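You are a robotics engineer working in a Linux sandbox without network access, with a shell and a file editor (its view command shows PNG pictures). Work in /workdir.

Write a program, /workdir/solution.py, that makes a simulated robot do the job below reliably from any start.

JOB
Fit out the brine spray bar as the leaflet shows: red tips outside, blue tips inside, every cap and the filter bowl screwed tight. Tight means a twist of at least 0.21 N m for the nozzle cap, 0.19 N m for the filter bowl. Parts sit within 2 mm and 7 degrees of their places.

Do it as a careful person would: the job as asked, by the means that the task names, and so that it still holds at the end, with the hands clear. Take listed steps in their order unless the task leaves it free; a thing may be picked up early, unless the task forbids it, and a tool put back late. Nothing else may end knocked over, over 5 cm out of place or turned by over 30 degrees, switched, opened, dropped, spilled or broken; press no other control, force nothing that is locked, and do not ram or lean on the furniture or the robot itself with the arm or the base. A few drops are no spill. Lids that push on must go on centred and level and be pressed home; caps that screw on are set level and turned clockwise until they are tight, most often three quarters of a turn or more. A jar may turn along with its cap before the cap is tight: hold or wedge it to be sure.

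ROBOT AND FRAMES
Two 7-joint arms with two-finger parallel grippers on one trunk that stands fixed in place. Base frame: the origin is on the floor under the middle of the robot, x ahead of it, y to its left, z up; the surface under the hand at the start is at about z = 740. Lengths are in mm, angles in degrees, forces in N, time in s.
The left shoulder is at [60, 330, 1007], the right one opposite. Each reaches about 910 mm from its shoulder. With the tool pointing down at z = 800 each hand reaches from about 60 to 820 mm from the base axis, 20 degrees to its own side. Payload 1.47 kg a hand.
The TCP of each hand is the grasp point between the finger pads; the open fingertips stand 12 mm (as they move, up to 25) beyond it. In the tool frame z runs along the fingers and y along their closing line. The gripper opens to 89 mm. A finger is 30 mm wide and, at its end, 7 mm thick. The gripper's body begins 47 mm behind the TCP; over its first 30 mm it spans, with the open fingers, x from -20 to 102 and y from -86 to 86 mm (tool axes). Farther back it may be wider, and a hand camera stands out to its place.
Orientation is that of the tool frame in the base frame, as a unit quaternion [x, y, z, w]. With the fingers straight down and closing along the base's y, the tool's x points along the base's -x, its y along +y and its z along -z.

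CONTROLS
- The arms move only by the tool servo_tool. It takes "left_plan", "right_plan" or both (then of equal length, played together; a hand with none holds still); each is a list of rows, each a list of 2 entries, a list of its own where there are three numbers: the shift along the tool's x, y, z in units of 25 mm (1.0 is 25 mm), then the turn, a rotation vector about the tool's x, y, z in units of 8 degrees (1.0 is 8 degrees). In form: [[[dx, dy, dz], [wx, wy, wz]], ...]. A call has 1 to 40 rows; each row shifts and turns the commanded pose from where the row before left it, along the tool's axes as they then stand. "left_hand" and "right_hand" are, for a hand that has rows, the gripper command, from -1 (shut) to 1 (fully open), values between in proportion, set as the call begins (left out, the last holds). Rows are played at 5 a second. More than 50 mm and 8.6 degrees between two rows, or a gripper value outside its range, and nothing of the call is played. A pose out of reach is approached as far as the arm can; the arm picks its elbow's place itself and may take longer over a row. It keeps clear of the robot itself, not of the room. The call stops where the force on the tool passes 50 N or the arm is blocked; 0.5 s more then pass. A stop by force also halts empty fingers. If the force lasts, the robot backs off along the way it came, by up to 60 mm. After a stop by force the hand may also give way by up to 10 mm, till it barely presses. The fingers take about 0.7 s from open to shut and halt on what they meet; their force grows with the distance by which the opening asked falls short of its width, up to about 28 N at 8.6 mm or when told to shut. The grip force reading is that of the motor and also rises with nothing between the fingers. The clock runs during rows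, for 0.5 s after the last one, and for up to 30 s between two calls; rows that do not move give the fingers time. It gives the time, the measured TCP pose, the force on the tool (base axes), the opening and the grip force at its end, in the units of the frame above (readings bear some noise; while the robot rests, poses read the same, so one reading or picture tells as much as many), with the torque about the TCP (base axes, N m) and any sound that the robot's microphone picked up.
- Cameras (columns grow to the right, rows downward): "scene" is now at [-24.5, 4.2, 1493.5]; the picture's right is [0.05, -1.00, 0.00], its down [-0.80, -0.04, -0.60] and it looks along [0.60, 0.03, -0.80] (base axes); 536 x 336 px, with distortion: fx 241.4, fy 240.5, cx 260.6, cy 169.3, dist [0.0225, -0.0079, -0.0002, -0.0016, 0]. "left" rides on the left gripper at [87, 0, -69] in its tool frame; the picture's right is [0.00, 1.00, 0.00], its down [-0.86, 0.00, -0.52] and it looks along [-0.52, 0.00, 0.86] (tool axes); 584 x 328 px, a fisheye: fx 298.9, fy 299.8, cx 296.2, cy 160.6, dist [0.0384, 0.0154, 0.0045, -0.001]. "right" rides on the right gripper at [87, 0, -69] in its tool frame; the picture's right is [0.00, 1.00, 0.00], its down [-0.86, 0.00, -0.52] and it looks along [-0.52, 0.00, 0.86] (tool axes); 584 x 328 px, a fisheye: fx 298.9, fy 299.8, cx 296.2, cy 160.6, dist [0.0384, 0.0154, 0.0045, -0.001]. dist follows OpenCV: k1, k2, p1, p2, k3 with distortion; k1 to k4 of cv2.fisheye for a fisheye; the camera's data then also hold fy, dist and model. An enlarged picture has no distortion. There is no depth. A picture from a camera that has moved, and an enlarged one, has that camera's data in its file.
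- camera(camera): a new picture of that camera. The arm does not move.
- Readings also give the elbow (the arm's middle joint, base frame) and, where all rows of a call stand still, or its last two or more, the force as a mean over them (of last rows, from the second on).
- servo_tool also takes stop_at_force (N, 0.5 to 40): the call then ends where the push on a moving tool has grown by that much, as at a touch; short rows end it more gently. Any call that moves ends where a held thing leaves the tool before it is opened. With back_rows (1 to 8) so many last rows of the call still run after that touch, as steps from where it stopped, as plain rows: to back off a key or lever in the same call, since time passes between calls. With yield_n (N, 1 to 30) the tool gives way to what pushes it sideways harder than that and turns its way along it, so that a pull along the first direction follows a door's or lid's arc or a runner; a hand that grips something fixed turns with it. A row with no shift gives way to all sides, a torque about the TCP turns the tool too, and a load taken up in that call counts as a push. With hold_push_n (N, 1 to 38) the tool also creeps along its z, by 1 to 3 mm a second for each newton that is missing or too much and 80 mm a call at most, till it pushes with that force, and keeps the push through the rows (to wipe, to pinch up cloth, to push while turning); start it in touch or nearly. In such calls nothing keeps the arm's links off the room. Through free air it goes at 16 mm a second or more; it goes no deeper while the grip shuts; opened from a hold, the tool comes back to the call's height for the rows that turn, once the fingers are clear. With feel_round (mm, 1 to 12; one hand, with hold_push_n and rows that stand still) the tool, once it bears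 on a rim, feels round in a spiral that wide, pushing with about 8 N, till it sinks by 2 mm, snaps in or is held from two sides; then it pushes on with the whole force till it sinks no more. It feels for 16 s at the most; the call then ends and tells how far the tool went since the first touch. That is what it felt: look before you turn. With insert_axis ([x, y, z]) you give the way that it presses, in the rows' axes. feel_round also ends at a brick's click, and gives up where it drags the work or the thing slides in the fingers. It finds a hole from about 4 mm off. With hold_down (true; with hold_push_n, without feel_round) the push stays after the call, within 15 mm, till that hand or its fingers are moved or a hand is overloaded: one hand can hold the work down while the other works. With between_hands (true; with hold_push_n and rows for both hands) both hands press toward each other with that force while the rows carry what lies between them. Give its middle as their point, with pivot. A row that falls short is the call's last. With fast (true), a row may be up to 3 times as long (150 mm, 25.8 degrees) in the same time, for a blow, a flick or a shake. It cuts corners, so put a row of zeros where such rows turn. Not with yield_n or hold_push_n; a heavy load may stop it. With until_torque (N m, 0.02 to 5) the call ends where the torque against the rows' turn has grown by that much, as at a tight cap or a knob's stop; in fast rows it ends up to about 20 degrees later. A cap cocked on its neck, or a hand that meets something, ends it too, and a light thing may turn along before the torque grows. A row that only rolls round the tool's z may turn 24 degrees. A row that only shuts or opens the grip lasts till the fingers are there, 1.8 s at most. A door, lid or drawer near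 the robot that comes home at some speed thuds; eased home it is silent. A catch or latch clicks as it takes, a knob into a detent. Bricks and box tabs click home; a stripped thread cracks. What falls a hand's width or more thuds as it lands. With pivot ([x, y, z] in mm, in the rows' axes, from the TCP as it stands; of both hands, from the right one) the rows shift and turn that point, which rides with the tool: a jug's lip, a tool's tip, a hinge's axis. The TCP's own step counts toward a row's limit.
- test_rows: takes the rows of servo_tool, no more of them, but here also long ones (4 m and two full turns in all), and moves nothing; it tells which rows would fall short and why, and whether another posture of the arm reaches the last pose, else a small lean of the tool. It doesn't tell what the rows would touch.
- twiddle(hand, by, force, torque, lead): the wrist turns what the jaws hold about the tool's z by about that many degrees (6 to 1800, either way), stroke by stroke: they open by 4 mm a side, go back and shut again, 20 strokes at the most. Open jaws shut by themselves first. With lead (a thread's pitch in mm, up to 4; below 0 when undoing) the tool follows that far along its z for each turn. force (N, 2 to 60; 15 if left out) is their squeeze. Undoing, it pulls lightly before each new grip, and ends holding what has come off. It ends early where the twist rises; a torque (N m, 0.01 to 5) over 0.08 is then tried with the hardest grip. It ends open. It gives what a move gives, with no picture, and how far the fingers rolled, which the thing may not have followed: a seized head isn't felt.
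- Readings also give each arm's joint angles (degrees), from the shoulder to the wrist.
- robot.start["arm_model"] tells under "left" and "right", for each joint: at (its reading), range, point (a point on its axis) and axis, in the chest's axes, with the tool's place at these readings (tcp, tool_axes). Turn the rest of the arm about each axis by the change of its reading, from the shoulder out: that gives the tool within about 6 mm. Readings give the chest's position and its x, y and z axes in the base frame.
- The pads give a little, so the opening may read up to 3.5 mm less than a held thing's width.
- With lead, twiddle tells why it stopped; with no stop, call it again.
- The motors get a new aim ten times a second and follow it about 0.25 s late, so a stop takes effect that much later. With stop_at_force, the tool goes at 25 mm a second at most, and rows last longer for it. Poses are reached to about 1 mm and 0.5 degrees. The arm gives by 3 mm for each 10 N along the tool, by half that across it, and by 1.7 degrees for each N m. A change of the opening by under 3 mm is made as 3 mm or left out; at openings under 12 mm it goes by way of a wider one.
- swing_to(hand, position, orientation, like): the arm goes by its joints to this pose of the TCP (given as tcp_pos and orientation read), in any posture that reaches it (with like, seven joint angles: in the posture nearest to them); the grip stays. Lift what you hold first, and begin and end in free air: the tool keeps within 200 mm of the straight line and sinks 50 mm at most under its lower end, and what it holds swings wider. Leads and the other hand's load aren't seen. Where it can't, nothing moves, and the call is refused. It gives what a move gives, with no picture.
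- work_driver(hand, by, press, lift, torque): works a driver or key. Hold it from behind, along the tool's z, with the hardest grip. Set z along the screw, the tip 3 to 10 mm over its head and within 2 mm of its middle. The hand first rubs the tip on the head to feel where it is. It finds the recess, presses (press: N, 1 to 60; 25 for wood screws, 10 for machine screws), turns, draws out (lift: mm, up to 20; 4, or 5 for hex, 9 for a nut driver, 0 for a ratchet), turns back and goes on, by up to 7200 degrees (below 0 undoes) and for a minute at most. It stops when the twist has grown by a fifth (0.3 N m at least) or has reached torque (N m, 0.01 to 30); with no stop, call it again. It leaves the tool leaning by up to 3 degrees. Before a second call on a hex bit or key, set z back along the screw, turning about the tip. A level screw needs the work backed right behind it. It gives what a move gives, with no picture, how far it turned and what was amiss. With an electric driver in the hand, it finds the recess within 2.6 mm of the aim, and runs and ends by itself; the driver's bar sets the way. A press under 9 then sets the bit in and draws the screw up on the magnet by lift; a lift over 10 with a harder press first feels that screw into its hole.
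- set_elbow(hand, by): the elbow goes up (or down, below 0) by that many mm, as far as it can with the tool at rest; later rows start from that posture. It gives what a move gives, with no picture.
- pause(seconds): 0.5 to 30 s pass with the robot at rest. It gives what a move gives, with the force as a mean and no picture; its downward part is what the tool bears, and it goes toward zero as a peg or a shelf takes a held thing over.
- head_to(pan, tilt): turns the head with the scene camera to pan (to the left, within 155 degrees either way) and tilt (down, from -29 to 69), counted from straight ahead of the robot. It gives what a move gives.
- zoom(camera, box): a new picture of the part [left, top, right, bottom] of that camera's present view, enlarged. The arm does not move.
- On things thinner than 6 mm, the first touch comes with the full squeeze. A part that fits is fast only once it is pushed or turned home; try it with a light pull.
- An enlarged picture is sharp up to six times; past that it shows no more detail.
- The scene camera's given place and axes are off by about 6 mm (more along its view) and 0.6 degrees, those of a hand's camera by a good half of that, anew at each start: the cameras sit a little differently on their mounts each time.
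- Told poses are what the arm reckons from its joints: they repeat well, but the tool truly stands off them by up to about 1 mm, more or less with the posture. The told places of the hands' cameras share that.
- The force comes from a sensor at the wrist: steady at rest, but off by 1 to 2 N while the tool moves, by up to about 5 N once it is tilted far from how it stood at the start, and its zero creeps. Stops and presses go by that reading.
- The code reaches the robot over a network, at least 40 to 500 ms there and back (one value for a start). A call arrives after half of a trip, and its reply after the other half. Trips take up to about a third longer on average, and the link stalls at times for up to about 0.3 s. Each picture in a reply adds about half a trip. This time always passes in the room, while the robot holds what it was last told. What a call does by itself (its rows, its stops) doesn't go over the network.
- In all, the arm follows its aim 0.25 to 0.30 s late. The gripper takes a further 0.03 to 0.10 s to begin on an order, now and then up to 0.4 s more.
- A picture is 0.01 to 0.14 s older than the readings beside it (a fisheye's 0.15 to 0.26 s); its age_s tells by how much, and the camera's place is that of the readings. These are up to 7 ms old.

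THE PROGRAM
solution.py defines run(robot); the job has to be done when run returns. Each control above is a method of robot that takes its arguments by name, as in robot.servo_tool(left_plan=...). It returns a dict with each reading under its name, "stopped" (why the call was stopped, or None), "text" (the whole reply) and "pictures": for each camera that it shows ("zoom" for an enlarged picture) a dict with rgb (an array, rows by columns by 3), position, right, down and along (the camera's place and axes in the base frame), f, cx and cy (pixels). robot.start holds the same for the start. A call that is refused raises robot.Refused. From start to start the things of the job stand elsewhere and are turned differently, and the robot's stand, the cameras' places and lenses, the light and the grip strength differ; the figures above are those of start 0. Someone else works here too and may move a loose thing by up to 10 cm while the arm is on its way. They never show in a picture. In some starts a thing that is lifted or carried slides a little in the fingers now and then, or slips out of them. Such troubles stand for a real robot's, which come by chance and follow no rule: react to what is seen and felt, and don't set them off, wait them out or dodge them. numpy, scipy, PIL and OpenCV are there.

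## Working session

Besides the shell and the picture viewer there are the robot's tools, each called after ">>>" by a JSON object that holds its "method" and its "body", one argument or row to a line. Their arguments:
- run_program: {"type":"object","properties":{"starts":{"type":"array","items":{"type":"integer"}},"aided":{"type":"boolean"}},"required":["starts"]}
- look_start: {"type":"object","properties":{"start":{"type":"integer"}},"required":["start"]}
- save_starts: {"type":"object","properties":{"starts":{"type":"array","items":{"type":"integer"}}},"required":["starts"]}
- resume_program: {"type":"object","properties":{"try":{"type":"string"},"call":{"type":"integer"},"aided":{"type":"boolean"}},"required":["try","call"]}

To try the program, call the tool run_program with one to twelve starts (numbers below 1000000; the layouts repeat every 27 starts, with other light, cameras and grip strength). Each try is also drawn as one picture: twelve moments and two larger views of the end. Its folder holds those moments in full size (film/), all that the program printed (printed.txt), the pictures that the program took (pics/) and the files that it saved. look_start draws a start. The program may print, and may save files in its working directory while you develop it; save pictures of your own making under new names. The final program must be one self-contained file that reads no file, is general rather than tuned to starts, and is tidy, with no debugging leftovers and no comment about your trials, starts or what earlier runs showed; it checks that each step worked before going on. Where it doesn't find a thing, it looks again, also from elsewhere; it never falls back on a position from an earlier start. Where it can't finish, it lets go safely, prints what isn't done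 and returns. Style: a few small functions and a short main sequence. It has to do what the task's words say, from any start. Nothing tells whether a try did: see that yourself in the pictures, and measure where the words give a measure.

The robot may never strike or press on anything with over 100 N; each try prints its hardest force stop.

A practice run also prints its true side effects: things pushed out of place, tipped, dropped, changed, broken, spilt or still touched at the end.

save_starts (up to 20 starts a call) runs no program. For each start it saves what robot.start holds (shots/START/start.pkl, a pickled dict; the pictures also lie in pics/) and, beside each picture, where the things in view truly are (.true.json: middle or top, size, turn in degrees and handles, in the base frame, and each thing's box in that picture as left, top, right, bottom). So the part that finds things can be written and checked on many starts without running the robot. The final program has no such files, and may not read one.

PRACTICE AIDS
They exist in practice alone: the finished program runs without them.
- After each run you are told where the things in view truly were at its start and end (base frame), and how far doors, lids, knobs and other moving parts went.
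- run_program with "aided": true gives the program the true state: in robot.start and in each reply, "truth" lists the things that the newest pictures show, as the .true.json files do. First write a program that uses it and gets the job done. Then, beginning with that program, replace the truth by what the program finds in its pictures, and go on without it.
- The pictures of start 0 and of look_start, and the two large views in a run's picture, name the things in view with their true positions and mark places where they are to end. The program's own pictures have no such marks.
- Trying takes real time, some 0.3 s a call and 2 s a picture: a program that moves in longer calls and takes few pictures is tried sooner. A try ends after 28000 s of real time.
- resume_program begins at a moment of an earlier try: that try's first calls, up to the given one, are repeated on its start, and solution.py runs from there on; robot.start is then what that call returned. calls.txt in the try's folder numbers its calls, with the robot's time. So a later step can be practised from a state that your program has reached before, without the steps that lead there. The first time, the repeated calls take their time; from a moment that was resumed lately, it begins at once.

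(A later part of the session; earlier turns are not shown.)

```bash
cd /workdir; cat dev/s1_shapes.py dev/s2_vision.py
```

```text
"""Fits out the brine spray bar: strainers, red tips, blue tips, caps, filter screen, filter bowl.

Lengths are in mm and angles in degrees, in the base frame unless a comment says otherwise.
"""
import heapq
from collections import Counter
from dataclasses import dataclass, replace
from functools import lru_cache
from itertools import chain, product

import cv2
import numpy as np
from scipy.ndimage import gaussian_filter1d
from scipy.optimize import least_squares
from scipy.spatial.transform import Rotation

TABLE = 740.0
UP = np.array([0.0, 0.0, 1.0])


class Trouble(Exception):
    """A step did not work out."""


# ---------------------------------------------------------------- shapes

def unit(vector):
    return vector / np.linalg.norm(vector, axis=-1, keepdims=True)


def heading(degrees):
    angle = np.radians(degrees)
    return np.stack([np.cos(angle), np.sin(angle), 0 * angle], -1)


def bearing(vector):
    return np.degrees(np.arctan2(vector[..., 1], vector[..., 0]))


def spun(vector):
    """The rotation matrix of a rotation vector in degrees."""
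    return Rotation.from_rotvec(vector, degrees=True).as_matrix()


def apart(a, b):
    """The level distance between points."""
    return np.linalg.norm((a - b)[..., :2], axis=-1)


def wrapped(degrees):
    return (degrees + 180) % 360 - 180


def raised(point, z):
    return np.array([point[0], point[1], z])


def corners(boxes):
    """The eight corners of each box (x0, x1, y0, y1, z0, z1)."""
    return np.array([[(x, y, z) for x in b[0:2] for y in b[2:4] for z in b[4:6]] for b in boxes], float)


COLOURED, GREY, HOLLOW = 1, 2, 3


@dataclass(frozen=True)
class Kind:
    """A part as it stands when fitted. Heights count from its foot; mouth, seat and home from the table."""
    name: str
    colour: str
    pieces: tuple           # cone pieces: lower radius, lower height, upper radius, upper height, surface
    disc: tuple             # radius and surface of the disc on its top
    lying: tuple = ()       # on its side: height of its middle over the table and slope of its axis
    holds: tuple = ()       # standing: heights that the pads may hold, and how far the fingertips pass them
    side_holds: tuple = ()  # the same for it on its side
    rights: float = 0       # the tilt from which it drops onto its foot
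    topples: float = 30     # the slope of its axis from which it drops onto its side
    mouth: float = 0        # where its foot is when it meets the bar, ...
    seat: float = 0         # ... when the fingers let go, ...
    home: float = 0         # ... and at the end
    pitch: float = 0        # of its thread
    screw_hold: tuple = ()  # the hold for turning it

    @property
    def length(self):
        return self.pieces[-1][3]

    @property
    def radius(self):
        return max(max(piece[0], piece[2]) for piece in self.pieces)

    @property
    def thinnest(self):
        return min(self.length, *(2 * piece[0] for piece in self.pieces))

    def width(self, height):
        return 2 * max(np.interp(height, p[1:4:2], p[0:4:2], 0, 0) for p in self.pieces)


STRAINER = Kind('strainer', 'yellow',
                ((4.7, 0, 5, 2.2, COLOURED), (5, 2.2, 5, 25.6, GREY), (7.5, 25.6, 7.5, 28, COLOURED)),
                (3.5, GREY), (6.4, 5), ((27, 7),), ((27, 4.5),), mouth=76, seat=62, home=48)
RED_TIP = Kind('red tip', 'red',
               ((7.1, 0, 7.5, 2.4, COLOURED), (6, 2.4, 6, 16, COLOURED), (6, 16, 5, 18, COLOURED)),
               (3, GREY), (6.7, -6), ((12, 5),), ((13, 4),), rights=25, mouth=78, seat=76, home=76)
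BLUE_TIP = replace(RED_TIP, name='blue tip', colour='blue')
CAP = Kind('cap', 'yellow', ((15.7, 0, 15.7, 13, COLOURED), (15, 13, 15, 16, COLOURED)),
           (6.5, HOLLOW), (15.8, 0), ((10, 7),), ((8, 7),), rights=30, topples=15, mouth=80, seat=71, home=66, pitch=2, screw_hold=(10, 17))
SCREEN = Kind('filter screen', 'green',
              ((12.5, 0, 12.5, 4, COLOURED), (12, 4, 12, 56, GREY), (12.5, 56, 12.5, 60, COLOURED)),
              (9.5, HOLLOW), (12.5, 0), ((42, 16), (52, 12)), ((38, 10), (20, 4)), mouth=62, seat=52, home=52)
BOWL = Kind('filter bowl', 'grey',
            ((26.7, 0, 26.7, 16, COLOURED), (25.3, 16, 22.3, 66, COLOURED), (22.3, 66, 18, 68, COLOURED)),
            (1, COLOURED), (25.4, -4), ((11, 7),), ((44, 17), (34, 5), (9, 10)), mouth=66, seat=60.5, home=52, pitch=2.5, screw_hold=(11, 7))
KINDS = (STRAINER, RED_TIP, BLUE_TIP, CAP, SCREEN, BOWL)
BORE = Kind('bore of a nozzle', 'shade', ((8.08, 0, 8.08, 0.01, COLOURED),), (1, COLOURED))

# Fixed things as boxes in their own frames: x along the thing, z over the table. Boxes with a square foot are round.
HEAD, NOZZLES, CLAMPS, RIM = 0, (95, 175, 255, 335), (52, 215, 373), 78
BAR = ([(-55, -27, -6, 6, 27, 41), (27, 385, -12.5, 12.5, 21, 47), (380, 396, -15, 15, 19, 49),
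        (-27, 27, -27, 27, 0, 50), (-22, 22, -22, 22, 50, 63)]
       + [box for x in NOZZLES for box in ((x - 13, x + 13, -17, 17, 17, 51), (x - 11, x + 11, -11, 11, 51, RIM))]
       + [box for x in CLAMPS for box in ((x - 7, x + 7, -18, 18, 0, 52), (x - 9, x + 9, -42, 42, 0, 6))])
BLOCK = [(-91, 91, -23, 23, 0, 19)]
LEAFLET = [(-215, 215, z / 2 - 6, 200, z, z + 30) for z in range(0, 270, 30)]


@dataclass
class Fixture:
    boxes: list
    origin: np.ndarray
    yaw: float

    def world(self, points):
        return self.origin + np.asarray(points, float) @ spun(self.yaw * UP).T

    def columns(self):
        """The room that it takes, seen from above: x, y, yaw, half length, half width, radius and top."""
        for x0, x1, y0, y1, _, z1 in self.boxes:
            x, y, top = self.world([(x0 + x1) / 2, (y0 + y1) / 2, z1])
            length, width = (x1 - x0) / 2, (y1 - y0) / 2
            yield (x, y, 0, 0, 0, width, top) if length == width else (x, y, self.yaw, length, width, 0, top)


@dataclass(eq=False)
class Part:
    kind: Kind
    middle: np.ndarray
    axis: np.ndarray
    score: float = 0.0

    def at(self, height):
        return self.middle + self.axis * (height - self.kind.length / 2)

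    @property
    def tilt(self):
        return np.degrees(np.arccos(np.clip(self.axis[2], -1, 1)))

    @property
    def aloft(self):
        return self.middle[2] > TABLE + 45

    def moved(self, turn, shift):
        return replace(self, middle=turn @ self.middle + shift, axis=turn @ self.axis)

    def ring(self, radius, height, count=48):
        across = unit(np.cross(self.axis, [0.6, 0.64, 0.48]))
        spokes = heading(np.arange(count) * 360 / count)[:, :2] @ [across, np.cross(self.axis, across)]
        return self.at(height) + radius * spokes

    def hull(self):
        return np.vstack([self.ring(r, h, 16) for p in self.kind.pieces for r, h in (p[0:2], p[2:4])])

    def columns(self):
        radius, length, top = self.kind.radius, self.kind.length / 2, self.hull()[:, 2].max()
        shape = (length, radius, 0) if 30 < self.tilt < 150 else (length * np.hypot(*self.axis[:2]), 0, radius)
        yield (*self.middle[:2], bearing(self.axis), *shape, top)


def standing(kind, foot):
    return Part(kind, foot + UP * kind.length / 2, UP)


def rest_poses(kind, place):
    """The ways in which a part can rest on the table."""
    height, slope = kind.lying
    upright = standing(kind, raised(place, TABLE))
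    axes = heading(np.arange(0, 360, 15)) * np.cos(np.radians(slope)) + UP * np.sin(np.radians(slope))
    flipped = [] if kind is SCREEN else [replace(upright, axis=-UP)]
    return [upright] + flipped + [Part(kind, raised(place, TABLE + height), axis) for axis in axes]


# ---------------------------------------------------------------- seeing

# Each colour is a set of bounds (p, q, least, softness) on p * log(R/G) + q * log(B/G), with the table at zero,
# and a mix of R, G and B that rises toward it.
COLOURS = {
    'red': ([(1, 0, 0.5, 0.2), (0, 1, -0.27, 0.08)], (1, -1.3, 0)),
    'blue': ([(-1, 1, 0.6, 0.2), (0, 1, 0.2, 0.1)], (-1.3, 0, 1)),
    'green': ([(-1, 0, 0.25, 0.12), (0, -1, -0.1, 0.08)], (-1, 1, 0)),
    'yellow': ([(-1, -1, 0.18, 0.1), (1, 0, 0.03, 0.06)], (0.5, 0.5, -1)),
    'wood': ([(1, 0, 0.16, 0.04), (0, -1, 0.05, 0.04), (1, 1, -0.2, 0.06)], None),
    'grey': ([(1, 1, 0.1, 0.05), (1, -1, -0.16, 0.05), (-1, 1, -0.2, 0.05)], (1.2, -1.9, 1.2)),
    'table': ([(1, 1, -0.16, 0.05), (-1, -1, -0.1, 0.05), (1, -1, -0.12, 0.05), (-1, 1, -0.13, 0.05)], None),
}


class View:
    """An enlarged picture. The mount holds the camera's shift and turn from its told place, in its own axes."""

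    def __init__(self, picture, mount, hidden=()):
        self.rgb = picture['rgb'].astype(np.float32)
        self.f, self.centre = picture['f'], np.array([picture['cx'], picture['cy']])
        self.told = np.array(picture['position']), np.array([picture[k] for k in ('right', 'down', 'along')]).T
        self.mount, self.hidden = mount, hidden
        logs = np.log(cv2.GaussianBlur(self.rgb, (0, 0), 0.8) + 6)
        a, b, value = logs[..., 0] - logs[..., 1], logs[..., 2] - logs[..., 1], logs.max(2)
        table = (a + b < -0.16) & (a + b > -0.5) & (abs(a - b) < 0.2) & (value > 4.1)
        usual = (-0.11, -0.14, 5.0)
        tint = [np.median(c[table]) for c in (a, b, value)] if table.mean() > 0.05 else usual
        self.a, self.b, self.value = a - tint[0], b - tint[1], value - tint[2]
        self.blind = self.cover(hidden, 3).astype(np.float32)
        self.balanced = self.rgb * np.exp(-np.array([tint[0], 0, tint[1]]) - tint[2]).astype(np.float32)

    def frame(self):
        position, axes = self.told
        return position + axes @ self.mount[:3], axes @ spun(self.mount[3:])

    def project(self, points):
        position, axes = self.frame()
        local = (points - position) @ axes
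        return self.centre + self.f * local[..., :2] / np.maximum(local[..., 2:], 5)

    def ground(self, pixel, z):
        position, axes = self.frame()
        ray = axes @ np.append((pixel - self.centre) / self.f, 1)
        return position + ray * (z - position[2]) / ray[2]

    def scale(self, point):
        """Pixels to a millimetre at a point."""
        position, axes = self.frame()
        return self.f / max((point - position) @ axes[:, 2], 5)

    def fill(self, image, points, value, corner=0):
        pixels = np.clip(self.project(points) - corner, -6e4, 6e4)
        pixels += 0.5 * unit(pixels.mean(0) - pixels + 1e-9)
        cv2.fillConvexPoly(image, cv2.convexHull((pixels * 16).astype(np.int32)), value, shift=4)

    def cover(self, solids, margin=0):
        """The pixels that convex solids take up."""
        image = np.zeros(self.value.shape, np.uint8)
        for points in solids:
            self.fill(image, points, 1)
        return cv2.dilate(image, np.ones((2 * margin + 1,) * 2, np.uint8)) > 0

    def evidence(self, colour):
        """For each pixel, from 1 (has the colour) by 0 (can't tell) to -1."""
        lit = np.clip((self.value + 1.0) / 0.3, 0, 1)
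        if colour == 'shade':
            image = np.minimum(self.value, -0.7)
        elif colour == 'dim':
            image = np.clip((-0.35 - self.value) / 0.15, -1, 1)
        elif colour == 'black':
            image = np.clip(np.minimum(-0.5 - self.value, 2 * (self.a + self.b + 0.05)) / 0.15, -1, 1)
        else:
            bounds = [(p * self.a + q * self.b - least) / soft for p, q, least, soft in COLOURS[colour][0]]
            image = np.clip(np.min(bounds, 0), -1, 1)
            image = image * np.where((image > 0) & (colour not in ('grey', 'table')), self.value > -2, lit)
        return np.where(self.cover(self.hidden), 0, image).astype(np.float32)

    def strength(self, colour):
        """A picture whose steepest rise lies on the edge of things of that colour."""
        return -self.value if colour == 'shade' else self.balanced @ np.array(COLOURS[colour][1], np.float32)


def sample(image, pixels):
    pixels = pixels.astype(np.float32)
    return cv2.remap(image, pixels[..., 0], pixels[..., 1], cv2.INTER_LINEAR)


def locate(views, marks, middle, span, step, yaws):
    """Finds where marks (x, y, z over the table, colour, weight) suit the pictures best: origin, yaw, score."""
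    extent = max(np.hypot(mark[0], mark[1]) for mark in marks)
    inner, outer = int(span / step), int((span + extent) / step) + 2
    steps = np.arange(-outer, outer + 1) * step
    grid = np.stack(np.meshgrid(steps, steps, [0.0], indexing='ij'), -1)[:, :, 0] + raised(middle, TABLE)
    maps = {}
    for z, colour in {mark[2:4] for mark in marks}:
        layers = np.array([sample(view.evidence(colour), view.project(grid + UP * z)) for view in views])
        maps[z, colour] = cv2.blur(layers.sum(0) / np.maximum((layers != 0).sum(0), 1).astype(np.float32), (3, 3))
    best, size = (None, 0, -np.inf), 2 * inner + 1
    for yaw in yaws:
        offsets = np.rint(np.array([mark[:2] for mark in marks]) @ spun(yaw * UP)[:2, :2].T / step).astype(int)
        total = np.zeros((size, size), np.float32)
        for (i, j), mark in zip(offsets + outer - inner, marks):
            total += mark[4] * maps[mark[2:4]][i:i + size, j:j + size]
        i, j = np.unravel_index(total.argmax(), total.shape)
        if total[i, j] > best[2]:
            best = grid[i + outer - inner, j + outer - inner], yaw, total[i, j]
    return best[0], best[1], best[2] / sum(abs(mark[4]) for mark in marks)


BAR_MARKS = ([(x, y, 60, 'black', 1) for x, y in ((0, 0), (14, 0), (-14, 0), (0, 14), (0, -14))]
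             + [(x, y, z, 'black', 1) for x in NOZZLES for y, z in ((0, 76), (-9, 48), (9, 48))]
             + [(x, y, 48, 'green', 1) for x in CLAMPS for y in (-10, 0, 10)]
             + [(x, 0, 44, 'green', -1) for x in (135, 295)] + [(x, 0, 44, 'table', -1) for x in (135, 295)]
             + [(x, y, 0, 'table', 0.5) for x in (0, 135, 295, 400) for y in (-75, 95)])
BLOCK_MARKS = [(x * (90 + d * end), y * (22 + d * (not end)), 18, 'wood', -np.sign(d))
               for d in (-12, -3, 3, 12) for side in (-1, 1)
               for x, y, end in [(x, side, False) for x in (-0.95, -0.5, 0, 0.5, 0.95)]
               + [(side, y, True) for y in (-0.6, 0, 0.6)]]
LEAFLET_MARKS = ([(x, y, 0, 'table', w) for x in range(-200, 201, 50) for y, w in ((-20, 1), (-5, 1))]
                 + [(x, z / 2, z, 'grey', 1) for x in range(-200, 201, 50) for z in (6, 20)]
                 + [(side * x, z / 2, z, 'grey', w) for side in (-1, 1) for z in (10, 30, 50)
                    for x, w in ((190, 1), (204, 1), (216, -1), (230, -1))])


def place_fixture(views, boxes, marks, middle, span, yaws):
    """A coarse search, then a fine one; None if the thing isn't there."""
    origin, yaw, _ = locate(views, marks, middle, span, 5, yaws)
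    origin, yaw, score = locate(views, marks, origin, 20, 1.5, yaw + np.arange(-3, 3.1, 0.5))
    return Fixture(boxes, origin, yaw) if score > 0.55 else None


def paint(view, part, corner=0, shape=None):
    """The part's surfaces as the view would show them."""
    image = np.zeros(shape or view.value.shape, np.uint8)
    sight = view.frame()[0] - part.at(0)
    eye, kind = sight @ part.axis, part.kind
    for r0, h0, r1, h1, surface in sorted(kind.pieces, key=lambda p: -abs(eye - (p[1] + p[3]) / 2)):
        view.fill(image, np.vstack([part.ring(r0, h0), part.ring(r1, h1)]), surface, corner)
    if eye > kind.length or (kind is CAP and unit(sight) @ part.axis < -0.75):
        view.fill(image, part.ring(kind.disc[0], kind.length), kind.disc[1], corner)
    elif eye < 0 and kind is SCREEN:
        view.fill(image, part.ring(kind.disc[0], 0), kind.disc[1], corner)
    return image


def window(image, corner, shape):
    """A part of a picture, with zeros beyond its edge."""
    return cv2.warpAffine(image, np.float32([[1, 0, -corner[0]], [0, 1, -corner[1]]]), shape[::-1],
                          flags=cv2.INTER_NEAREST)


def slide(view, part, colour, grey, span):
    """Shifts a part on its level to where it explains the evidence best; its score is the area explained."""
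    pixels = view.project(part.hull())
    corner = np.floor(pixels.min(0)).astype(int)
    shape = tuple(np.ceil(pixels.max(0) - corner + 1).astype(int)[::-1])
    pad, surfaces = int(span * view.scale(part.middle)), paint(view, part, corner, shape)
    around = (shape[0] + 2 * pad, shape[1] + 2 * pad)
    total = sum(cv2.matchTemplate(window(image, corner - pad, around), weights.astype(np.float32), cv2.TM_CCORR)
                for image, weights in ((colour, (surfaces == COLOURED) - 0.5 * (surfaces > COLOURED)),
                                       (grey, 0.5 * (surfaces == GREY))))
    _, score, _, place = cv2.minMaxLoc(total)
    middle = view.ground(view.project(part.middle) + place - pad, part.middle[2])
    return replace(part, middle=middle, score=score)


def outline(view, part):
    """Points on the edge of a part's coloured surfaces, with their outward normals in the picture."""
    kind, sight = part.kind, view.frame()[0] - part.middle
    rings = {p[i:i + 2] for p in kind.pieces for i in (0, 2)} | {(kind.disc[0], kind.length)}
    points = [part.ring(r, h) for r, h in rings]
    tangents = [np.cross(part.axis, ring - part.middle) for ring in points]
    toward = sight - part.axis * (sight @ part.axis)
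    distance = np.linalg.norm(toward) + 1e-6
    for r0, h0, r1, h1, _ in kind.pieces:
        cosine = (r0 + (r1 - r0) / (h1 - h0) * (sight @ part.axis + kind.length / 2 - h0)) / distance
        for side in (-1, 1) if abs(cosine) < 1 else ():
            spoke = (cosine * toward + side * np.sqrt(1 - cosine ** 2) * np.cross(part.axis, toward)) / distance
            ends = part.at(h0) + r0 * spoke, part.at(h1) + r1 * spoke
            points.append(np.linspace(*ends, int((h1 - h0) / kind.radius * 6) + 3)[1:-1])
            tangents.append(np.tile(ends[1] - ends[0], (len(points[-1]), 1)))
    points = np.vstack(points)
    pixels = view.project(points)
    normals = unit(view.project(points + 0.1 * unit(np.vstack(tangents))) - pixels + 1e-9) @ [[0, 1], [-1, 0]]
    surfaces = paint(view, part)
    sides = [np.clip(np.rint(pixels + side * 2 * normals).astype(int), 0, np.array(surfaces.shape[::-1]) - 1)
             for side in (-1, 1)]
    back, front = [surfaces[p[:, 1], p[:, 0]] for p in sides]
    keep = ((back == COLOURED) != (front == COLOURED)) & (back != HOLLOW) & (front != HOLLOW)
    return points[keep], (normals * np.where(back == COLOURED, 1, -1)[:, None])[keep]


def find_edges(view, colour, points, normals, span):
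    """Looks along the normals for where the colour falls off: points, normals and pixels of the edges found."""
    if len(points) == 0:
        return points, normals, normals
    pixels, reach = view.project(points), max(span * view.scale(points[0]), 3.5)
    steps = np.arange(-reach - 3, reach + 3, 0.25)
    lines = pixels[:, None] + steps[:, None] * normals[:, None]
    sideways = (normals @ [[0, 1], [-1, 0]])[:, None]

    def falling(image):
        profile = np.mean([sample(image, lines + k * sideways) for k in (-2, -1, 0, 1, 2)], 0)
        return -4 * gaussian_filter1d(profile, 4, axis=1, order=1, mode='nearest')

    fall = falling(view.strength(colour))
    if colour == 'grey':
        fall = (fall + abs(falling(view.value))) * (sample(view.blind, lines) == 0)
    index = (fall * np.exp(-0.5 * (steps / reach) ** 2)).argmax(1)
    found = pixels + steps[index, None] * normals
    inside = ((lines[:, [0, -1]] > 2) & (lines[:, [0, -1]] < np.array(view.blind.shape[::-1]) - 3)).all((1, 2))
    good = inside & (abs(steps[index]) < reach) & (fall[np.arange(len(fall)), index] > 0.012)
    return points[good], normals[good], found[good]


def refine(view, part, give, sway, axes=np.eye(3), spans=(3, 1.5, 0.8, 0.5), lowest=0):
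    """Fits a part's outline to the picture. Along the axes it may move by about give and turn by about sway.

    What lies below lowest is hidden. The score is the share of the outline that lies on an edge.
    """
    state, fitted, share = np.zeros(6), part, 0.0
    prior = np.diag(1 / np.array([*give, *sway], float) ** 2)
    for span in spans:
        wanted, normals = outline(view, fitted)
        shown = (wanted[:, 2] > lowest) & (sample(view.blind, view.project(wanted)[None])[0] == 0)
        points, normals, pixels = find_edges(view, part.kind.colour, wanted[shown], normals[shown], span)
        if len(points) < 8:
            return replace(fitted, score=0.0)
        scale, now = view.scale(fitted.middle), view.project(points)
        errors = ((pixels - now) * normals).sum(1) / scale
        by_shift = np.stack([((view.project(points + 0.1 * a) - now) * normals).sum(1) for a in axes.T], 1) * 10 / scale
        slopes = np.hstack([by_shift, np.radians(np.cross((points - fitted.middle) @ axes, by_shift))])
        noise, change = max(0.15, 0.7 / scale, part.kind.radius / 90), np.zeros(6)
        for tolerance in np.geomspace(max(span, noise), max(span / 5, noise), 6):
            weights = 0.2 / noise ** 2 / (1 + ((errors - slopes @ change) / tolerance) ** 2) ** 2
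            change = np.linalg.solve(slopes.T * weights @ slopes + prior, slopes.T @ (weights * errors) - prior @ state)
        state += change
        share = (abs(errors - slopes @ change) < 2.5 * noise).sum() / shown.sum()
        fitted = replace(part, middle=part.middle + axes @ state[:3], axis=spun(axes @ state[3:]) @ part.axis)
    return replace(fitted, score=share)


def shown(view, part, blind):
    """The share of a part that a view can show."""
    return sample((~blind).astype(np.float32), view.project(part.hull())[None]).mean()


def surroundings(view, part):
    """Masks of a part's coloured surfaces and of a band round the part."""
    surfaces, scale = paint(view, part), view.scale(part.middle)
    distance = cv2.distanceTransform((surfaces == 0).astype(np.uint8), cv2.DIST_L2, 3) - 1 - scale
    return surfaces == COLOURED, (distance > 0) & (distance < (3 + part.kind.radius / 3) * scale)


def likeness(view, part, colour):
    """Up to 1: how well a part's surfaces have its colour, and their surroundings don't."""
    inside, band = surroundings(view, part)
    return (colour[inside] > 0).sum() / (inside.sum() + 1) - (colour[band] > 0).sum() / (band.sum() + 1)


def recognise(view, kinds, pixel, colour, grey):
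    """The part, at rest on the table, that explains a patch of colour best. In doubt it stands upright."""
    guesses = []
    for kind in kinds:
        poses = rest_poses(kind, view.ground(pixel, TABLE + kind.length / 2))
        first = [slide(view, part, colour, grey, kind.length * 0.6) for part in poses]
        best = first[:2] + sorted(first[2:], key=lambda part: -part.score)[:4]
        guesses += [slide(view, part, colour, grey, 4) for part in best]
    if BOWL in kinds:
        fits = [refine(view, part, (6, 6, 0.1), (0.2, 0.2, 15), spans=(8, 4, 2, 1)) for part in guesses]
        return max(fits, key=lambda part: part.score)
    doubt = 0.02 + 0.3 / view.scale(guesses[0].middle) ** 2
    best = max(guesses, key=lambda part: part.score + abs(part.score) * doubt * (part.tilt < 1))
    return refine(view, best, (3, 3, 0.1), (0.2, 0.2, 10))


def beyond(table):
    """The pixels outside the outline of the table's."""
    image, points = np.ones(table.shape, np.uint8), cv2.findNonZero(cv2.erode(table.astype(np.uint8), np.ones((7, 7))))
    return image > 0 if points is None else cv2.fillConvexPoly(image, cv2.convexHull(points), 0) > 0


def detect(view, solids):
    """The parts that lie on the table in a view. Solids are known things that may hide them or mimic them."""
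    covered, table, parts = view.cover([*solids, *view.hidden], 1), view.evidence('table') > 0, []
    known = covered | beyond(table)
    grey = np.maximum(view.evidence('grey'), view.evidence('dim')) * ~known
    for name in dict.fromkeys(kind.colour for kind in KINDS):
        colour, strength = view.evidence(name) * (covered | ~known | (name != 'grey')), view.strength(name)
        fresh = (colour > 0.3) & ~known
        for _ in range(25):
            _, labels, stats, middles = cv2.connectedComponentsWithStats(fresh.astype(np.uint8))
            if len(stats) < 2:
                break
            index = stats[1:, cv2.CC_STAT_AREA].argmax() + 1
            patch, scale = labels == index, view.scale(view.ground(middles[index], TABLE))
            border = (cv2.dilate(patch.astype(np.uint8), np.ones((15, 15))) > 0) & ~patch & ~known
            fits = (600 if name == 'grey' else 25) < patch.sum() / scale ** 2 < 9000
            if fits and 0.4 < scale < 9 and table[border].sum() > 0.25 * border.sum():
                level = 5 * strength / np.percentile(strength[patch], 90) - 1.8
                keen = colour if name == 'grey' else np.clip(np.minimum(colour, level), -1, 1).astype(np.float32)
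                keen = np.where(known, np.maximum(keen * (name not in ('green', 'grey')), -0.05), keen)
                part = recognise(view, [kind for kind in KINDS if kind.colour == name], middles[index], keen, grey)
                band, spot = surroundings(view, part)[1] & ~known, view.cover([part.hull()], int(scale + 1))
                edged = part.kind is not BOWL or part.score * shown(view, part, covered) > 0.6
                part.score = likeness(view, part, colour)
                if edged and part.score > 0.4 and table[band].sum() > 0.6 * band.sum() and (spot & patch).any():
                    parts.append(part)
                    colour[spot], patch = 0, spot
            fresh &= ~patch
    return parts


def find_landmark(view, mark):
    """A bore or a standing part, within 15 mm of where it is thought to be."""
    if mark.kind is BORE:
        steps = np.arange(-120, 121) * 0.2
        grid = np.stack(np.meshgrid(steps, steps, [0.0]), -1)[:, :, 0]
        beyond = np.linalg.norm(grid[74:-74, 74:-74], axis=2) - BORE.radius
        ring = beyond * np.exp(-0.5 * (beyond / 0.3) ** 2)
        ring -= abs(ring) * ring.sum() / abs(ring).sum()
        image = sample(view.evidence('shade'), view.project(mark.middle + grid))
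        column, row = cv2.minMaxLoc(cv2.matchTemplate(image, ring.astype(np.float32), cv2.TM_CCORR))[3]
        mark = replace(mark, middle=mark.middle + grid[row + 46, column + 46])
    else:
        mark = slide(view, mark, view.evidence(mark.kind.colour), view.evidence('grey'), 15)
    return refine(view, mark, (2, 2, 2), (0.1, 0.1, 0.1), spans=(1, 0.6, 0.5))


def adjust(mount, sightings):
    """Sets a camera's mount so that its sightings (view, number, landmark, height) agree. Gives each number's place."""
    if len(sightings) < 4:
        raise Trouble('a hand camera saw too few landmarks')
    edges, starts = [], {number: mark.middle[:2] for _, number, mark, _ in sightings}
    for view, number, mark, z in sightings:
        points, normals, pixels = find_edges(view, mark.kind.colour, *outline(view, mark), 0.5)
        edges.append((view, number, points - mark.middle + UP * z, normals / view.scale(mark.middle), pixels))

    def places(values):
        return dict(zip(starts, values[6:].reshape(-1, 2)))

    def misfit(values):
        mount[:] = values[:6]
        errors = [((view.project(points + raised(places(values)[number], 0)) - pixels) * normals).sum(1)
                  for view, number, points, normals, pixels in edges]
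        return np.append(0.2 * np.arcsinh(np.concatenate(errors) / 0.2), mount / np.repeat([3, 0.25], 3))

    best = least_squares(misfit, np.append(mount, list(starts.values()))).x
    if np.median(abs(misfit(best))) > 0.3:
        raise Trouble('the views of a hand camera do not agree')
    return places(best)
```

```bash
cd /workdir; cat dev/s3_hand.py dev/s4_plan.py
```

```text
# ---------------------------------------------------------------- the hands
# A pose is x, y, z, yaw, roll and lean. Without roll and lean the fingers point down; lean raises the camera.

HIGH = TABLE + 310   # the height at which a hand is over everything on the table
OPEN = 89.0          # between the open fingers
REACH = 646.0        # from the shoulder to the wrist


def tool_axes(pose):
    return Rotation.from_euler('ZXY', pose[3:] + [0, 0, 180], degrees=True).as_matrix()


def shifted(pose, shift):
    return np.append(pose[:3] + shift, pose[3:])


def fingertip(width):
    """How far the fingertips stand beyond the TCP."""
    return np.sqrt(55 ** 2 - (width / 2 - 9) ** 2) - 29.9


def hand_boxes(width):
    """The fingers, the gripper's body, the camera and the wrist, in the tool's axes."""
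    tip, inner = fingertip(width), width / 2
    finger = (15, 7, 22, 0), (15, 14, 38, 20), (19, 22, 55, 36), (19, 38, 75, 50)
    return ([(-x, x, side * inner, side * (inner + y), tip - top, tip - bottom)
             for x, y, top, bottom in finger for side in (-1, 1)]
            + [(-21, 21, -45, 45, -75, -47), (-40, 40, -52, 52, -160, -72), (-57, 104, -25, 25, -115, -73),
               (70, 104, -20, 20, -90, -47), (-45, 45, -45, 45, -290, -160)])


@lru_cache(maxsize=None)
def hand_points(width):
    """Points on the hand's surface, dense at the fingers."""
    clouds = []
    for number, box in enumerate(hand_boxes(width)):
        gap = 5 if number < 4 else 10 if box[5] > -50 else 18
        lines = [np.linspace(a, b, int(abs(b - a) / gap) + 2) for a, b in zip(box[::2], box[1::2])]
        grid = np.stack(np.meshgrid(*lines), -1).reshape(-1, 3)
        clouds.append(grid[((grid == box[::2]) | (grid == box[1::2])).any(1)])
    return np.vstack(clouds)


def rows_along(poses):
    frames = [tool_axes(pose) for pose in poses]
    return [[((b - a)[:3] @ frame / 25).tolist(),
             (Rotation.from_matrix(frame.T @ after).as_rotvec(degrees=True) / 8).tolist()]
            for a, b, frame, after in zip(poses, poses[1:], frames, frames[1:])]


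class Hand:
    def __init__(self, robot, side):
        start = robot.start
        self.robot, self.side, self.sign = robot, side, 1 if side == 'left' else -1
        self.shoulder = start['chest position'] + start['arm_model'][side]['point'][0] @ np.array(start['chest axes'])
        self.mount, self.held, self.seats, self.parked = np.zeros(6), None, {}, False
        self.read(start)
        camera, axes = start['pictures'][side], tool_axes(self.pose)
        self.eye = (camera['position'] - self.pose[:3]) @ axes
        self.eye_axes = np.array([camera[name] for name in ('right', 'down', 'along')]) @ axes
        self.f, self.centre = camera['f'], np.array([camera['cx'], camera['cy']])
        self.size = np.array(camera['rgb'].shape[1::-1])

    def read(self, reply, aim=None):
        """Takes in the readings. The commanded pose is kept, since the arm stops a little short of it."""
        position = np.array(reply[self.side + '_tcp_pos'])
        angles = Rotation.from_quat(reply[self.side + '_orientation']).as_euler('ZXY', degrees=True) - [0, 0, 180]
        self.joints = reply[self.side + '_joint angles']
        near = np.array([self.azimuth(position) + 180 + self.sign * self.joints[6], 0, 0])
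        self.pose = np.append(position, near + wrapped(angles - near))
        play = np.repeat([0.8, 0.25], 3) * (not reply.get('stopped'))
        self.aim = self.pose if aim is None else np.clip(aim, self.pose - play, self.pose + play)
        self.width, self.twist = reply[self.side + '_width'], reply[self.side + '_torque'][2]

    def azimuth(self, point):
        return bearing(point[:3] - self.shoulder)

    def yaws(self, point, along):
        """The yaws that the wrist can take over a point, in steps from a direction."""
        return along + np.round(self.azimuth(point) - along, -1) + np.arange(20, 341, 10)

    def stretch(self, pose):
        """How far the wrist is from the shoulder, and how far it is rolled."""
        x, y, z = (pose[:3] - self.shoulder) @ tool_axes(pose) - [0, 0, 247]
        return np.hypot(np.hypot(x, y) - 76, z), abs(np.degrees(np.arctan2(y, x)))

    def strain(self, pose):
        """Zero within easy reach, growing toward the arm's limits and infinite beyond them."""
        stretch, roll = self.stretch(pose)
        if not 130 < stretch < REACH or roll > 161:
            return np.inf
        across = -self.sign * self.azimuth(pose)
        return max(stretch - 605, 230 - stretch, 0) / 15 + max(roll - 130, 0) / 30 + max(across - 40, 0) / 2

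    def within_reach(self, pose):
        """Draws a pose in that would straighten the arm, since the elbow does not come back from there."""
        return shifted(pose, -heading(self.azimuth(pose)) * max(self.stretch(pose)[0] - REACH, 0))

    def route(self, poses, step=45.0, turn=7.5):
        """Poses in even steps through the given ones, on arcs round the shoulder."""
        way = [poses[0]]
        for a, b in zip(poses, poses[1:]):
            angles = self.azimuth(a), self.azimuth(b)
            radii = apart(a[:3], self.shoulder), apart(b[:3], self.shoulder)
            length = np.linalg.norm([np.radians(angles[1] - angles[0]) * max(radii), radii[1] - radii[0], (b - a)[2]])
            count = int(max(length / step, np.linalg.norm((b - a)[3:]) / turn)) + 1
            steps = np.linspace([*angles[:1], *radii[:1], *a[2:]], [*angles[1:], *radii[1:], *b[2:]], count + 1)
            way += [np.append((self.shoulder + heading(s[0]) * s[1])[:2], s[2:]) for s in steps[1:]]
        return way

    def can_follow(self, poses):
        rows = rows_along(self.route([self.aim, *poses], 200, 40))[:40]
        try:
            return 'hand would fall short' not in self.robot.test_rows(**{self.side + '_plan': rows})['text']
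        except self.robot.Refused:
            return False

    def move(self, *poses, step=45.0, turn=7.5, rest=2, **options):
        """Goes through poses. Tells whether it was stopped."""
        way = [self.aim, *map(self.within_reach, self.route([self.aim, *poses], step, turn)[1:])]
        rows = rows_along(way + [way[-1]] * rest)
        for first in range(0, len(rows), 40):
            reply = self.robot.servo_tool(**{self.side + '_plan': rows[first:first + 40]}, **options)
            if reply['stopped']:
                break
        self.read(reply, way[-1])
        self.parked = False
        if self.held and self.width < self.held.kind.thinnest - 4:
            name, self.held = self.held.kind.name, None
            raise Trouble(f'the {name} slipped out of the fingers')
        return bool(reply['stopped'])

    def go(self, *poses):
        """Goes through free air."""
        if self.move(*poses) or np.linalg.norm(self.pose - self.within_reach(poses[-1])) > 10:
            raise Trouble(f'the {self.side} hand did not get to where it was sent')

    def feel(self, pose, step=5.0, force=4):
        """Goes gently toward a pose. Tells whether it touched something."""
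        return self.move(pose, step=step, rest=0, stop_at_force=force)

    def settle(self, pose):
        """Comes down on a pose exactly. The joints move in notches, so the readings on the way are averaged."""
        for count in range(1, 5):
            if self.feel(shifted(pose, (4 - count) * UP)):
                return True
            self.aim = self.aim + (self.pose - self.aim) / count

    def raise_elbow(self):
        """Undoes the twist that the forearm gathers as the elbow sinks."""
        if abs(self.joints[4]) > 30:
            self.read(self.robot.set_elbow(hand=self.side, by=200), self.aim)

    def grip(self, width):
        self.move(**{self.side + '_hand': 2 * min(width / OPEN, 1) - 1})

    def carried(self, pose):
        """The held part as it stands with the hand at a pose."""
        return self.held.moved(tool_axes(pose), pose[:3])

    def hold(self, part):
        axes = tool_axes(self.pose)
        self.held = part.moved(axes.T, -self.pose[:3] @ axes)

    def look(self, point=None, radius=None):
        """An enlarged picture of a radius round a point, or else a wide one."""
        axes, middle, half = tool_axes(self.pose), self.centre, 210
        if point is not None:
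            x, y, z = self.eye_axes @ ((point - self.pose[:3]) @ axes - self.eye)
            middle = middle + self.f * np.arctan2(np.hypot(x, y), z) * unit(np.array([x, y]) + 1e-9)
            half = np.clip(self.f * np.arctan(radius / np.linalg.norm([x, y, z])), 50, 160)
            middle = np.clip(middle, half, self.size - half)
        box = np.clip([middle - half, middle + half], 0, self.size).astype(int).ravel().tolist()
        picture = self.robot.zoom(camera=self.side, box=box)['pictures']['zoom']
        place = self.pose[:3] + self.eye_axes @ self.eye @ [picture[name] for name in ('right', 'down', 'along')]
        return View(dict(picture, position=place), self.mount, corners(hand_boxes(self.width)[:9]) @ axes.T + self.pose[:3])


# ---------------------------------------------------------------- what is where

def columns_of(things):
    return np.array([column for thing in things for column in thing.columns()]).reshape(-1, 7)


def gaps(columns, points):
    """The distance of each point from each column."""
    x, y, yaw, length, width, radius, top = columns.T
    dx, dy, (cos, sin, _) = points[:, :1] - x, points[:, 1:2] - y, heading(yaw).T
    level = np.hypot(np.maximum(abs(dx * cos + dy * sin) - length, 0), np.maximum(abs(dy * cos - dx * sin) - width, 0))
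    return np.hypot(np.maximum(level - radius, 0), np.maximum(points[:, 2:] - top, 0))


def clearance(columns, points, enough=12.0):
    """The least distance of points from columns, as far as it is below enough."""
    nearby = columns[gaps(columns, raised(points.mean(0), TABLE)[None])[0] < apart(points, points.mean(0)).max() + enough]
    points = points[points[:, 2] < nearby[:, 6].max(initial=0) + enough]
    return gaps(nearby, points).min(initial=enough)


class Bench:
    """The hands, and what is known of the things on the table."""

    def __init__(self, robot):
        self.robot, self.ahead = robot, robot.start['head pan, tilt'][0]
        self.hands = [Hand(robot, 'left'), Hand(robot, 'right')]
        self.bar = self.block = self.leaflet = None
        self.loose, self.fitted, self.views, self.surveys = [], [], [], 0

    def fixtures(self):
        return [thing for thing in (self.bar, self.block, self.leaflet) if thing]

    def columns(self, without=None):
        return columns_of(thing for thing in self.fixtures() + self.fitted + self.loose if thing is not without)

    def solids(self):
        held = [hand.carried(hand.pose) for hand in self.hands if hand.held]
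        return ([box for thing in self.fixtures() for box in thing.world(corners(thing.boxes))]
                + [part.hull() for part in self.fitted + held])

    def seat(self, hand, place):
        """The point on the table under a place on the bar, as this hand reckons it."""
        nearest = min(hand.seats, key=lambda x: abs(x - place), default=None)
        if nearest is None:
            return self.bar.world([place, 0, 0])
        return hand.seats[nearest] + heading(self.bar.yaw) * (place - nearest)

    def notice(self, view):
        """Brings the list of loose parts up to date with a view."""
        solids = self.solids()
        blind, table = view.cover([*solids, *view.hidden]), view.evidence('table')
        self.loose = [part for part in self.loose if not (
            shown(view, part, blind) > 0.6 and table[(paint(view, part) > 0) & ~blind].mean() > 0.3)]
        for part in detect(view, solids):
            same = [old for old in self.loose if gaps(columns_of([old]), raised(part.middle, TABLE)[None]).min() < 4]
            near = any(apart(part.middle, hand.shoulder) < 850 for hand in self.hands)
            if near and shown(view, part, blind) > (0.8 if same else 0.3):
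                self.loose = [old for old in self.loose if old not in same] + [part]

    def way(self, hand, start, end):
        """Up, across and down: the lowest way between two poses that is clear of things and within reach."""
        points, columns = hand_points(round(hand.width)), self.columns()
        points = np.vstack([points, hand.held.hull()]) if hand.held else points

        def above(pose, height):
            now = pose[2] + (points @ tool_axes(pose)[2]).min() - TABLE
            return shifted(pose, UP * max(height - now, (115 - now) * (now > 46), 0))

        def across(height, detour):
            ends = [above(start, height), above(end, height)]
            inward = [shifted(pose, -detour * heading(self.leaflet.yaw + 90)) for pose in ends if detour]
            return [ends[0], *inward, ends[1]]

        def faults(poses, margin=0):
            route, wider = hand.route(poses, 20, 10)[1:-1], columns + [0, 0, 0, 0, 0, margin, 0]
            return (any(clearance(wider, points @ tool_axes(pose).T + pose[:3]) < 10 for pose in route),
                    any(hand.strain(pose) == np.inf for pose in route))

        if hand.held and self.leaflet and not any(faults(across(40, 0), 15)):
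            return across(40, 0)
        ways = [across(*choice) for choice in product((115, 150), (0, 80, 160)) if self.leaflet] + [across(285, 0)]
        return next((way for way in ways if not any(faults(way))), None) or min(ways[::-1], key=faults)

    def make_way(self, hand):
        for other in self.hands:
            if other is not hand and not other.parked:
                self.park(other)

    def travel(self, hand, pose):
        """Takes a hand to high over a pose, with the other one out of its way."""
        self.make_way(hand)
        first, *others = self.way(hand, hand.aim, pose)
        if first[2] > hand.aim[2] + 1:
            hand.go(first)
        hand.go(*others)
        hand.raise_elbow()

    def park(self, hand):
        azimuth = self.ahead + 55 * hand.sign
        place = raised(hand.shoulder + 330 * heading(azimuth), HIGH)
        yaw = azimuth + np.clip(hand.aim[3] - hand.azimuth(hand.aim), 60, 300)
        first, *others = self.way(hand, hand.aim, np.append(place, [yaw, 0, 0]))
        hand.move(first)
        hand.go(*others)
        hand.parked = True

    def free_spots(self):
        """Points on the table with room all round, the roomiest first."""
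        spots = self.bar.world([(x, y, 0) for x in range(-200, 521, 20) for y in range(-240, 101, 20)])
        around = spots[:, None] + 55 * heading(np.arange(0, 360, 45))
        table = np.max([sample(view.evidence('table'), view.project(around)) for view in self.views], 0)
        columns = self.columns()
        room = (gaps(columns, spots) - 0.3 * (columns[:, 6] - TABLE).clip(0, 100)).min(1) * (table.min(1) > 0)
        return [(spots[i], room[i]) for i in np.argsort(-room) if room[i] > 22]


# ---------------------------------------------------------------- choosing a grasp

@dataclass
class Grasp:
    hand: Hand
    part: Part
    pose: np.ndarray
    widths: tuple   # open and shut
    held: Part      # the part in the tool's axes
    blind: bool = False


@dataclass(eq=False)
class Goal:
    """Where a hand takes a part: to a place on the bar, or else to a spot on the table, at a tilt."""
    spot: np.ndarray
    place: int = None
    tilt: float = 0.0


def cheapest_first(options, judge):
    """Options are pairs of a cost and a choice; judge gives a further cost and a result. Yields by the sum."""
    heap = []
    for number, (cost, choice) in enumerate(sorted(options, key=lambda option: option[0]) + [(np.inf, None)]):
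        while heap and heap[0][0] <= cost:
            total, _, result = heapq.heappop(heap)
            yield total, result
        if cost < np.inf:
            further, result = judge(choice)
            if further < np.inf:
                heapq.heappush(heap, (cost + further, number, result))


def crowding(columns, pose, widths):
    """Zero for a hand with room, growing as it nears things, and infinite where it would touch them or the table."""
    points = np.vstack([hand_points(width) for width in widths]) @ tool_axes(pose).T + pose[:3]
    if points[:, 2].min() < TABLE + 0.9:
        return np.inf
    room = clearance(columns, points)
    return 14 / room - 14 / 12 if room > 0.4 else np.inf


def grasp_at(hand, part, yaw, slant, hold, offset, gap):
    """The grasp with a height of the part at an offset from the pads' middle, and a gap on either side."""
    kind, pose = part.kind, np.array([0, 0, 0, yaw, *slant], float)
    axes = tool_axes(pose)
    x, skew, z = abs(part.axis @ axes)
    extent = skew * kind.length + np.hypot(x, z) * 2 * kind.radius
    widths = round(min(extent + 2 * gap, OPEN)), round(kind.thinnest if skew > 0.3 else kind.width(hold[0]))
    pose[:3] = part.at(hold[0]) - axes @ [offset, 0, fingertip(widths[1]) - hold[1]]
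    return Grasp(hand, part, pose, widths, part.moved(axes.T, -pose[:3] @ axes))


def grasp_options(hand, part, along):
    """Ways to take a part, as a cost, a yaw, and the other arguments of grasp_at. A slant is a roll and a lean."""
    kind, yaws = part.kind, hand.yaws(part.middle, along)
    if part.tilt < 30:
        ways = product([0], yaws, product([0], (0, 12, -12, 22, -22, 30, -30)), enumerate(kind.holds))
    elif part.tilt > 150:
        ways = product([0], yaws[::2], product([0], (0, 20, -20, 30, -30, 40, -36, 50)), [(0, (1, max(6, kind.length / 5)))])
    else:
        yaws = yaws[0] + np.sort((bearing(part.axis) + np.arange(0, 360, 22.5) - yaws[0]) % 360)
        square = abs(heading(yaws + 90) @ part.axis) < 0.1
        slants = product((0, 18, -18, 30, -30), (0, 20, -20, 52, 56, 60, 64, -30, -35, -40))
        ways = chain(product([0], yaws[square], slants, enumerate(kind.side_holds)),
                     product([15], yaws[~square], product([0], (0, 15, -15)), [(0, (kind.length / 2, kind.lying[0] / 2 + 1))]))
    for (cost, yaw, slant, (rank, hold)), offset, gap in product(ways, (0, 6, -6, 9, -9, 12, -12, 13.5, -13.5), (6, 2.5)):
        cost += abs(slant[0]) / 4 + abs(slant[1]) / 12 * (part.tilt < 30) + abs(offset / 7) ** 3 + 2 * rank
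        yield cost + 1.5 * (gap < 6) + abs(yaw - hand.aim[3]) / 300 + 0.5 * hand.parked, (hand, yaw, (slant, hold, offset, gap))


def goal_options(bench, hand, part, place):
    """Where a hand may take a part, each with its cost: its place, or a spot from which it is easier to fit."""
    def strain(hand, point):
        return hand.strain(np.array([*point[:2], TABLE + 110, hand.azimuth(point) + 180, 0, 0]))

    seat = bench.seat(hand, place or 0)
    fitter = min(bench.hands, key=lambda hand: strain(hand, seat))
    if place is not None and hand.seats:
        yield 0, Goal(seat, place)
    spots = sorted(((strain(hand, spot) + strain(fitter, spot) + 150 / room + apart(spot, seat) / 400, tuple(spot))
                    for spot, room in bench.free_spots()))
    for rank, (_, spot) in enumerate(spots[:9:4]):
        for tilt in {0, part.kind.rights, 90 * (part.tilt > 30)}:
            yield 8 + tilt / 7 + rank, Goal(np.array(spot), None, tilt)


def righting(held):
    """The lean of the hand at which a held part is upright."""
    return np.degrees(np.arctan2(held.axis[0], -held.axis[2]))


def slant_for(held, goal):
    """The roll and lean of the hand that give a held part a goal's tilt; None if there are none."""
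    if goal.tilt == 90:
        slopes = {lean: abs(held.moved(spun([0, lean + 180, 0]), 0).tilt - 90) for lean in range(-40, 61, 4)}
        return min(((0, lean) for lean in slopes if slopes[lean] < held.kind.topples), key=np.linalg.norm, default=None)
    roll, lean = np.degrees(np.arcsin(held.axis[1])), righting(held) - np.clip(righting(held), -goal.tilt, goal.tilt)
    return (roll, lean) if abs(roll) < 12 and abs(lean) < (66 if goal.place is None else 38) else None


def setting(hand, held, widths, goal, columns):
    """The cost of the best pose that has a held part at a goal, and that pose."""
    slant = slant_for(held, goal)
    if slant is None:
        return np.inf, None
    axes, options = tool_axes(np.array([0, 0, 0, 0, *slant])), []
    part, fingers = held.moved(axes, 0), (hand_points(widths[1]) @ axes[2]).min() - 1.5
    foot, lying = part.hull()[:, 2].min(), goal.tilt == 90
    base = raised(part.middle, np.clip(fingers, foot - 8 * lying, foot)) if goal.place is None else part.at(-part.kind.seat)
    for yaw in hand.yaws(goal.spot, 0)[::2]:
        pose = np.array([*goal.spot - spun(yaw * UP) @ base, yaw, *slant])
        # A lying part is easiest to take with its top toward the shoulder.
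        awkward = lying * abs(wrapped(yaw + bearing(part.axis) - hand.azimuth(pose) - 180)) / 60
        options.append((hand.strain(shifted(pose, 35 * UP)) + abs(yaw - hand.aim[3]) / 300 + awkward, pose))
    return next(cheapest_first(options, lambda pose: (crowding(columns, pose, widths), pose)), (np.inf, None))


def choose_grasp(bench, part, place):
    """The best grasp and goal for getting a part to its place, or onto a free spot; None if there is none."""
    columns, settings, refusals = bench.columns(without=part), {}, Counter()

    @lru_cache(maxsize=None)
    def taking(hand, yaw, style):
        grasp = grasp_at(hand, part, yaw, *style)
        cost = hand.strain(shifted(grasp.pose, 110 * UP))
        if cost < np.inf:
            sight = np.linspace(part.middle + UP * 5, grasp.pose[:3] + tool_axes(grasp.pose) @ hand.eye, 20)[2:]
            grasp.blind = clearance(columns, sight) < 2
            cost += crowding(columns, grasp.pose, grasp.widths) + 7 * grasp.blind
        return cost, grasp

    def judge(choice):
        (hand, yaw, style), goal = choice
        key = style, goal, 30 < part.tilt < 150 and round(yaw - bearing(part.axis)) % 360
        if refusals[goal] > 5 or settings.get(key, (0,))[0] == np.inf or taking(hand, yaw, style)[0] == np.inf:
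            return np.inf, None
        cost, grasp = taking(hand, yaw, style)
        if key not in settings:
            settings[key] = setting(hand, grasp.held, grasp.widths, goal, columns)
        return cost + settings[key][0], (grasp, goal, settings[key][1])

    options = [(cost + further, (way, goal)) for hand in bench.hands if hand.mount.any()
               for (cost, way), (further, goal)
               in product(grasp_options(hand, part, bench.bar.yaw), goal_options(bench, hand, part, place))]
    for _, (grasp, goal, end) in cheapest_first(options, judge):
        hand = grasp.hand
        if refusals[goal] <= 5:
            bench.make_way(hand)
            if hand.can_follow([*bench.way(hand, hand.aim, grasp.pose), grasp.pose, *bench.way(hand, grasp.pose, end), end]):
                return grasp, goal
            refusals[goal] += 1
```

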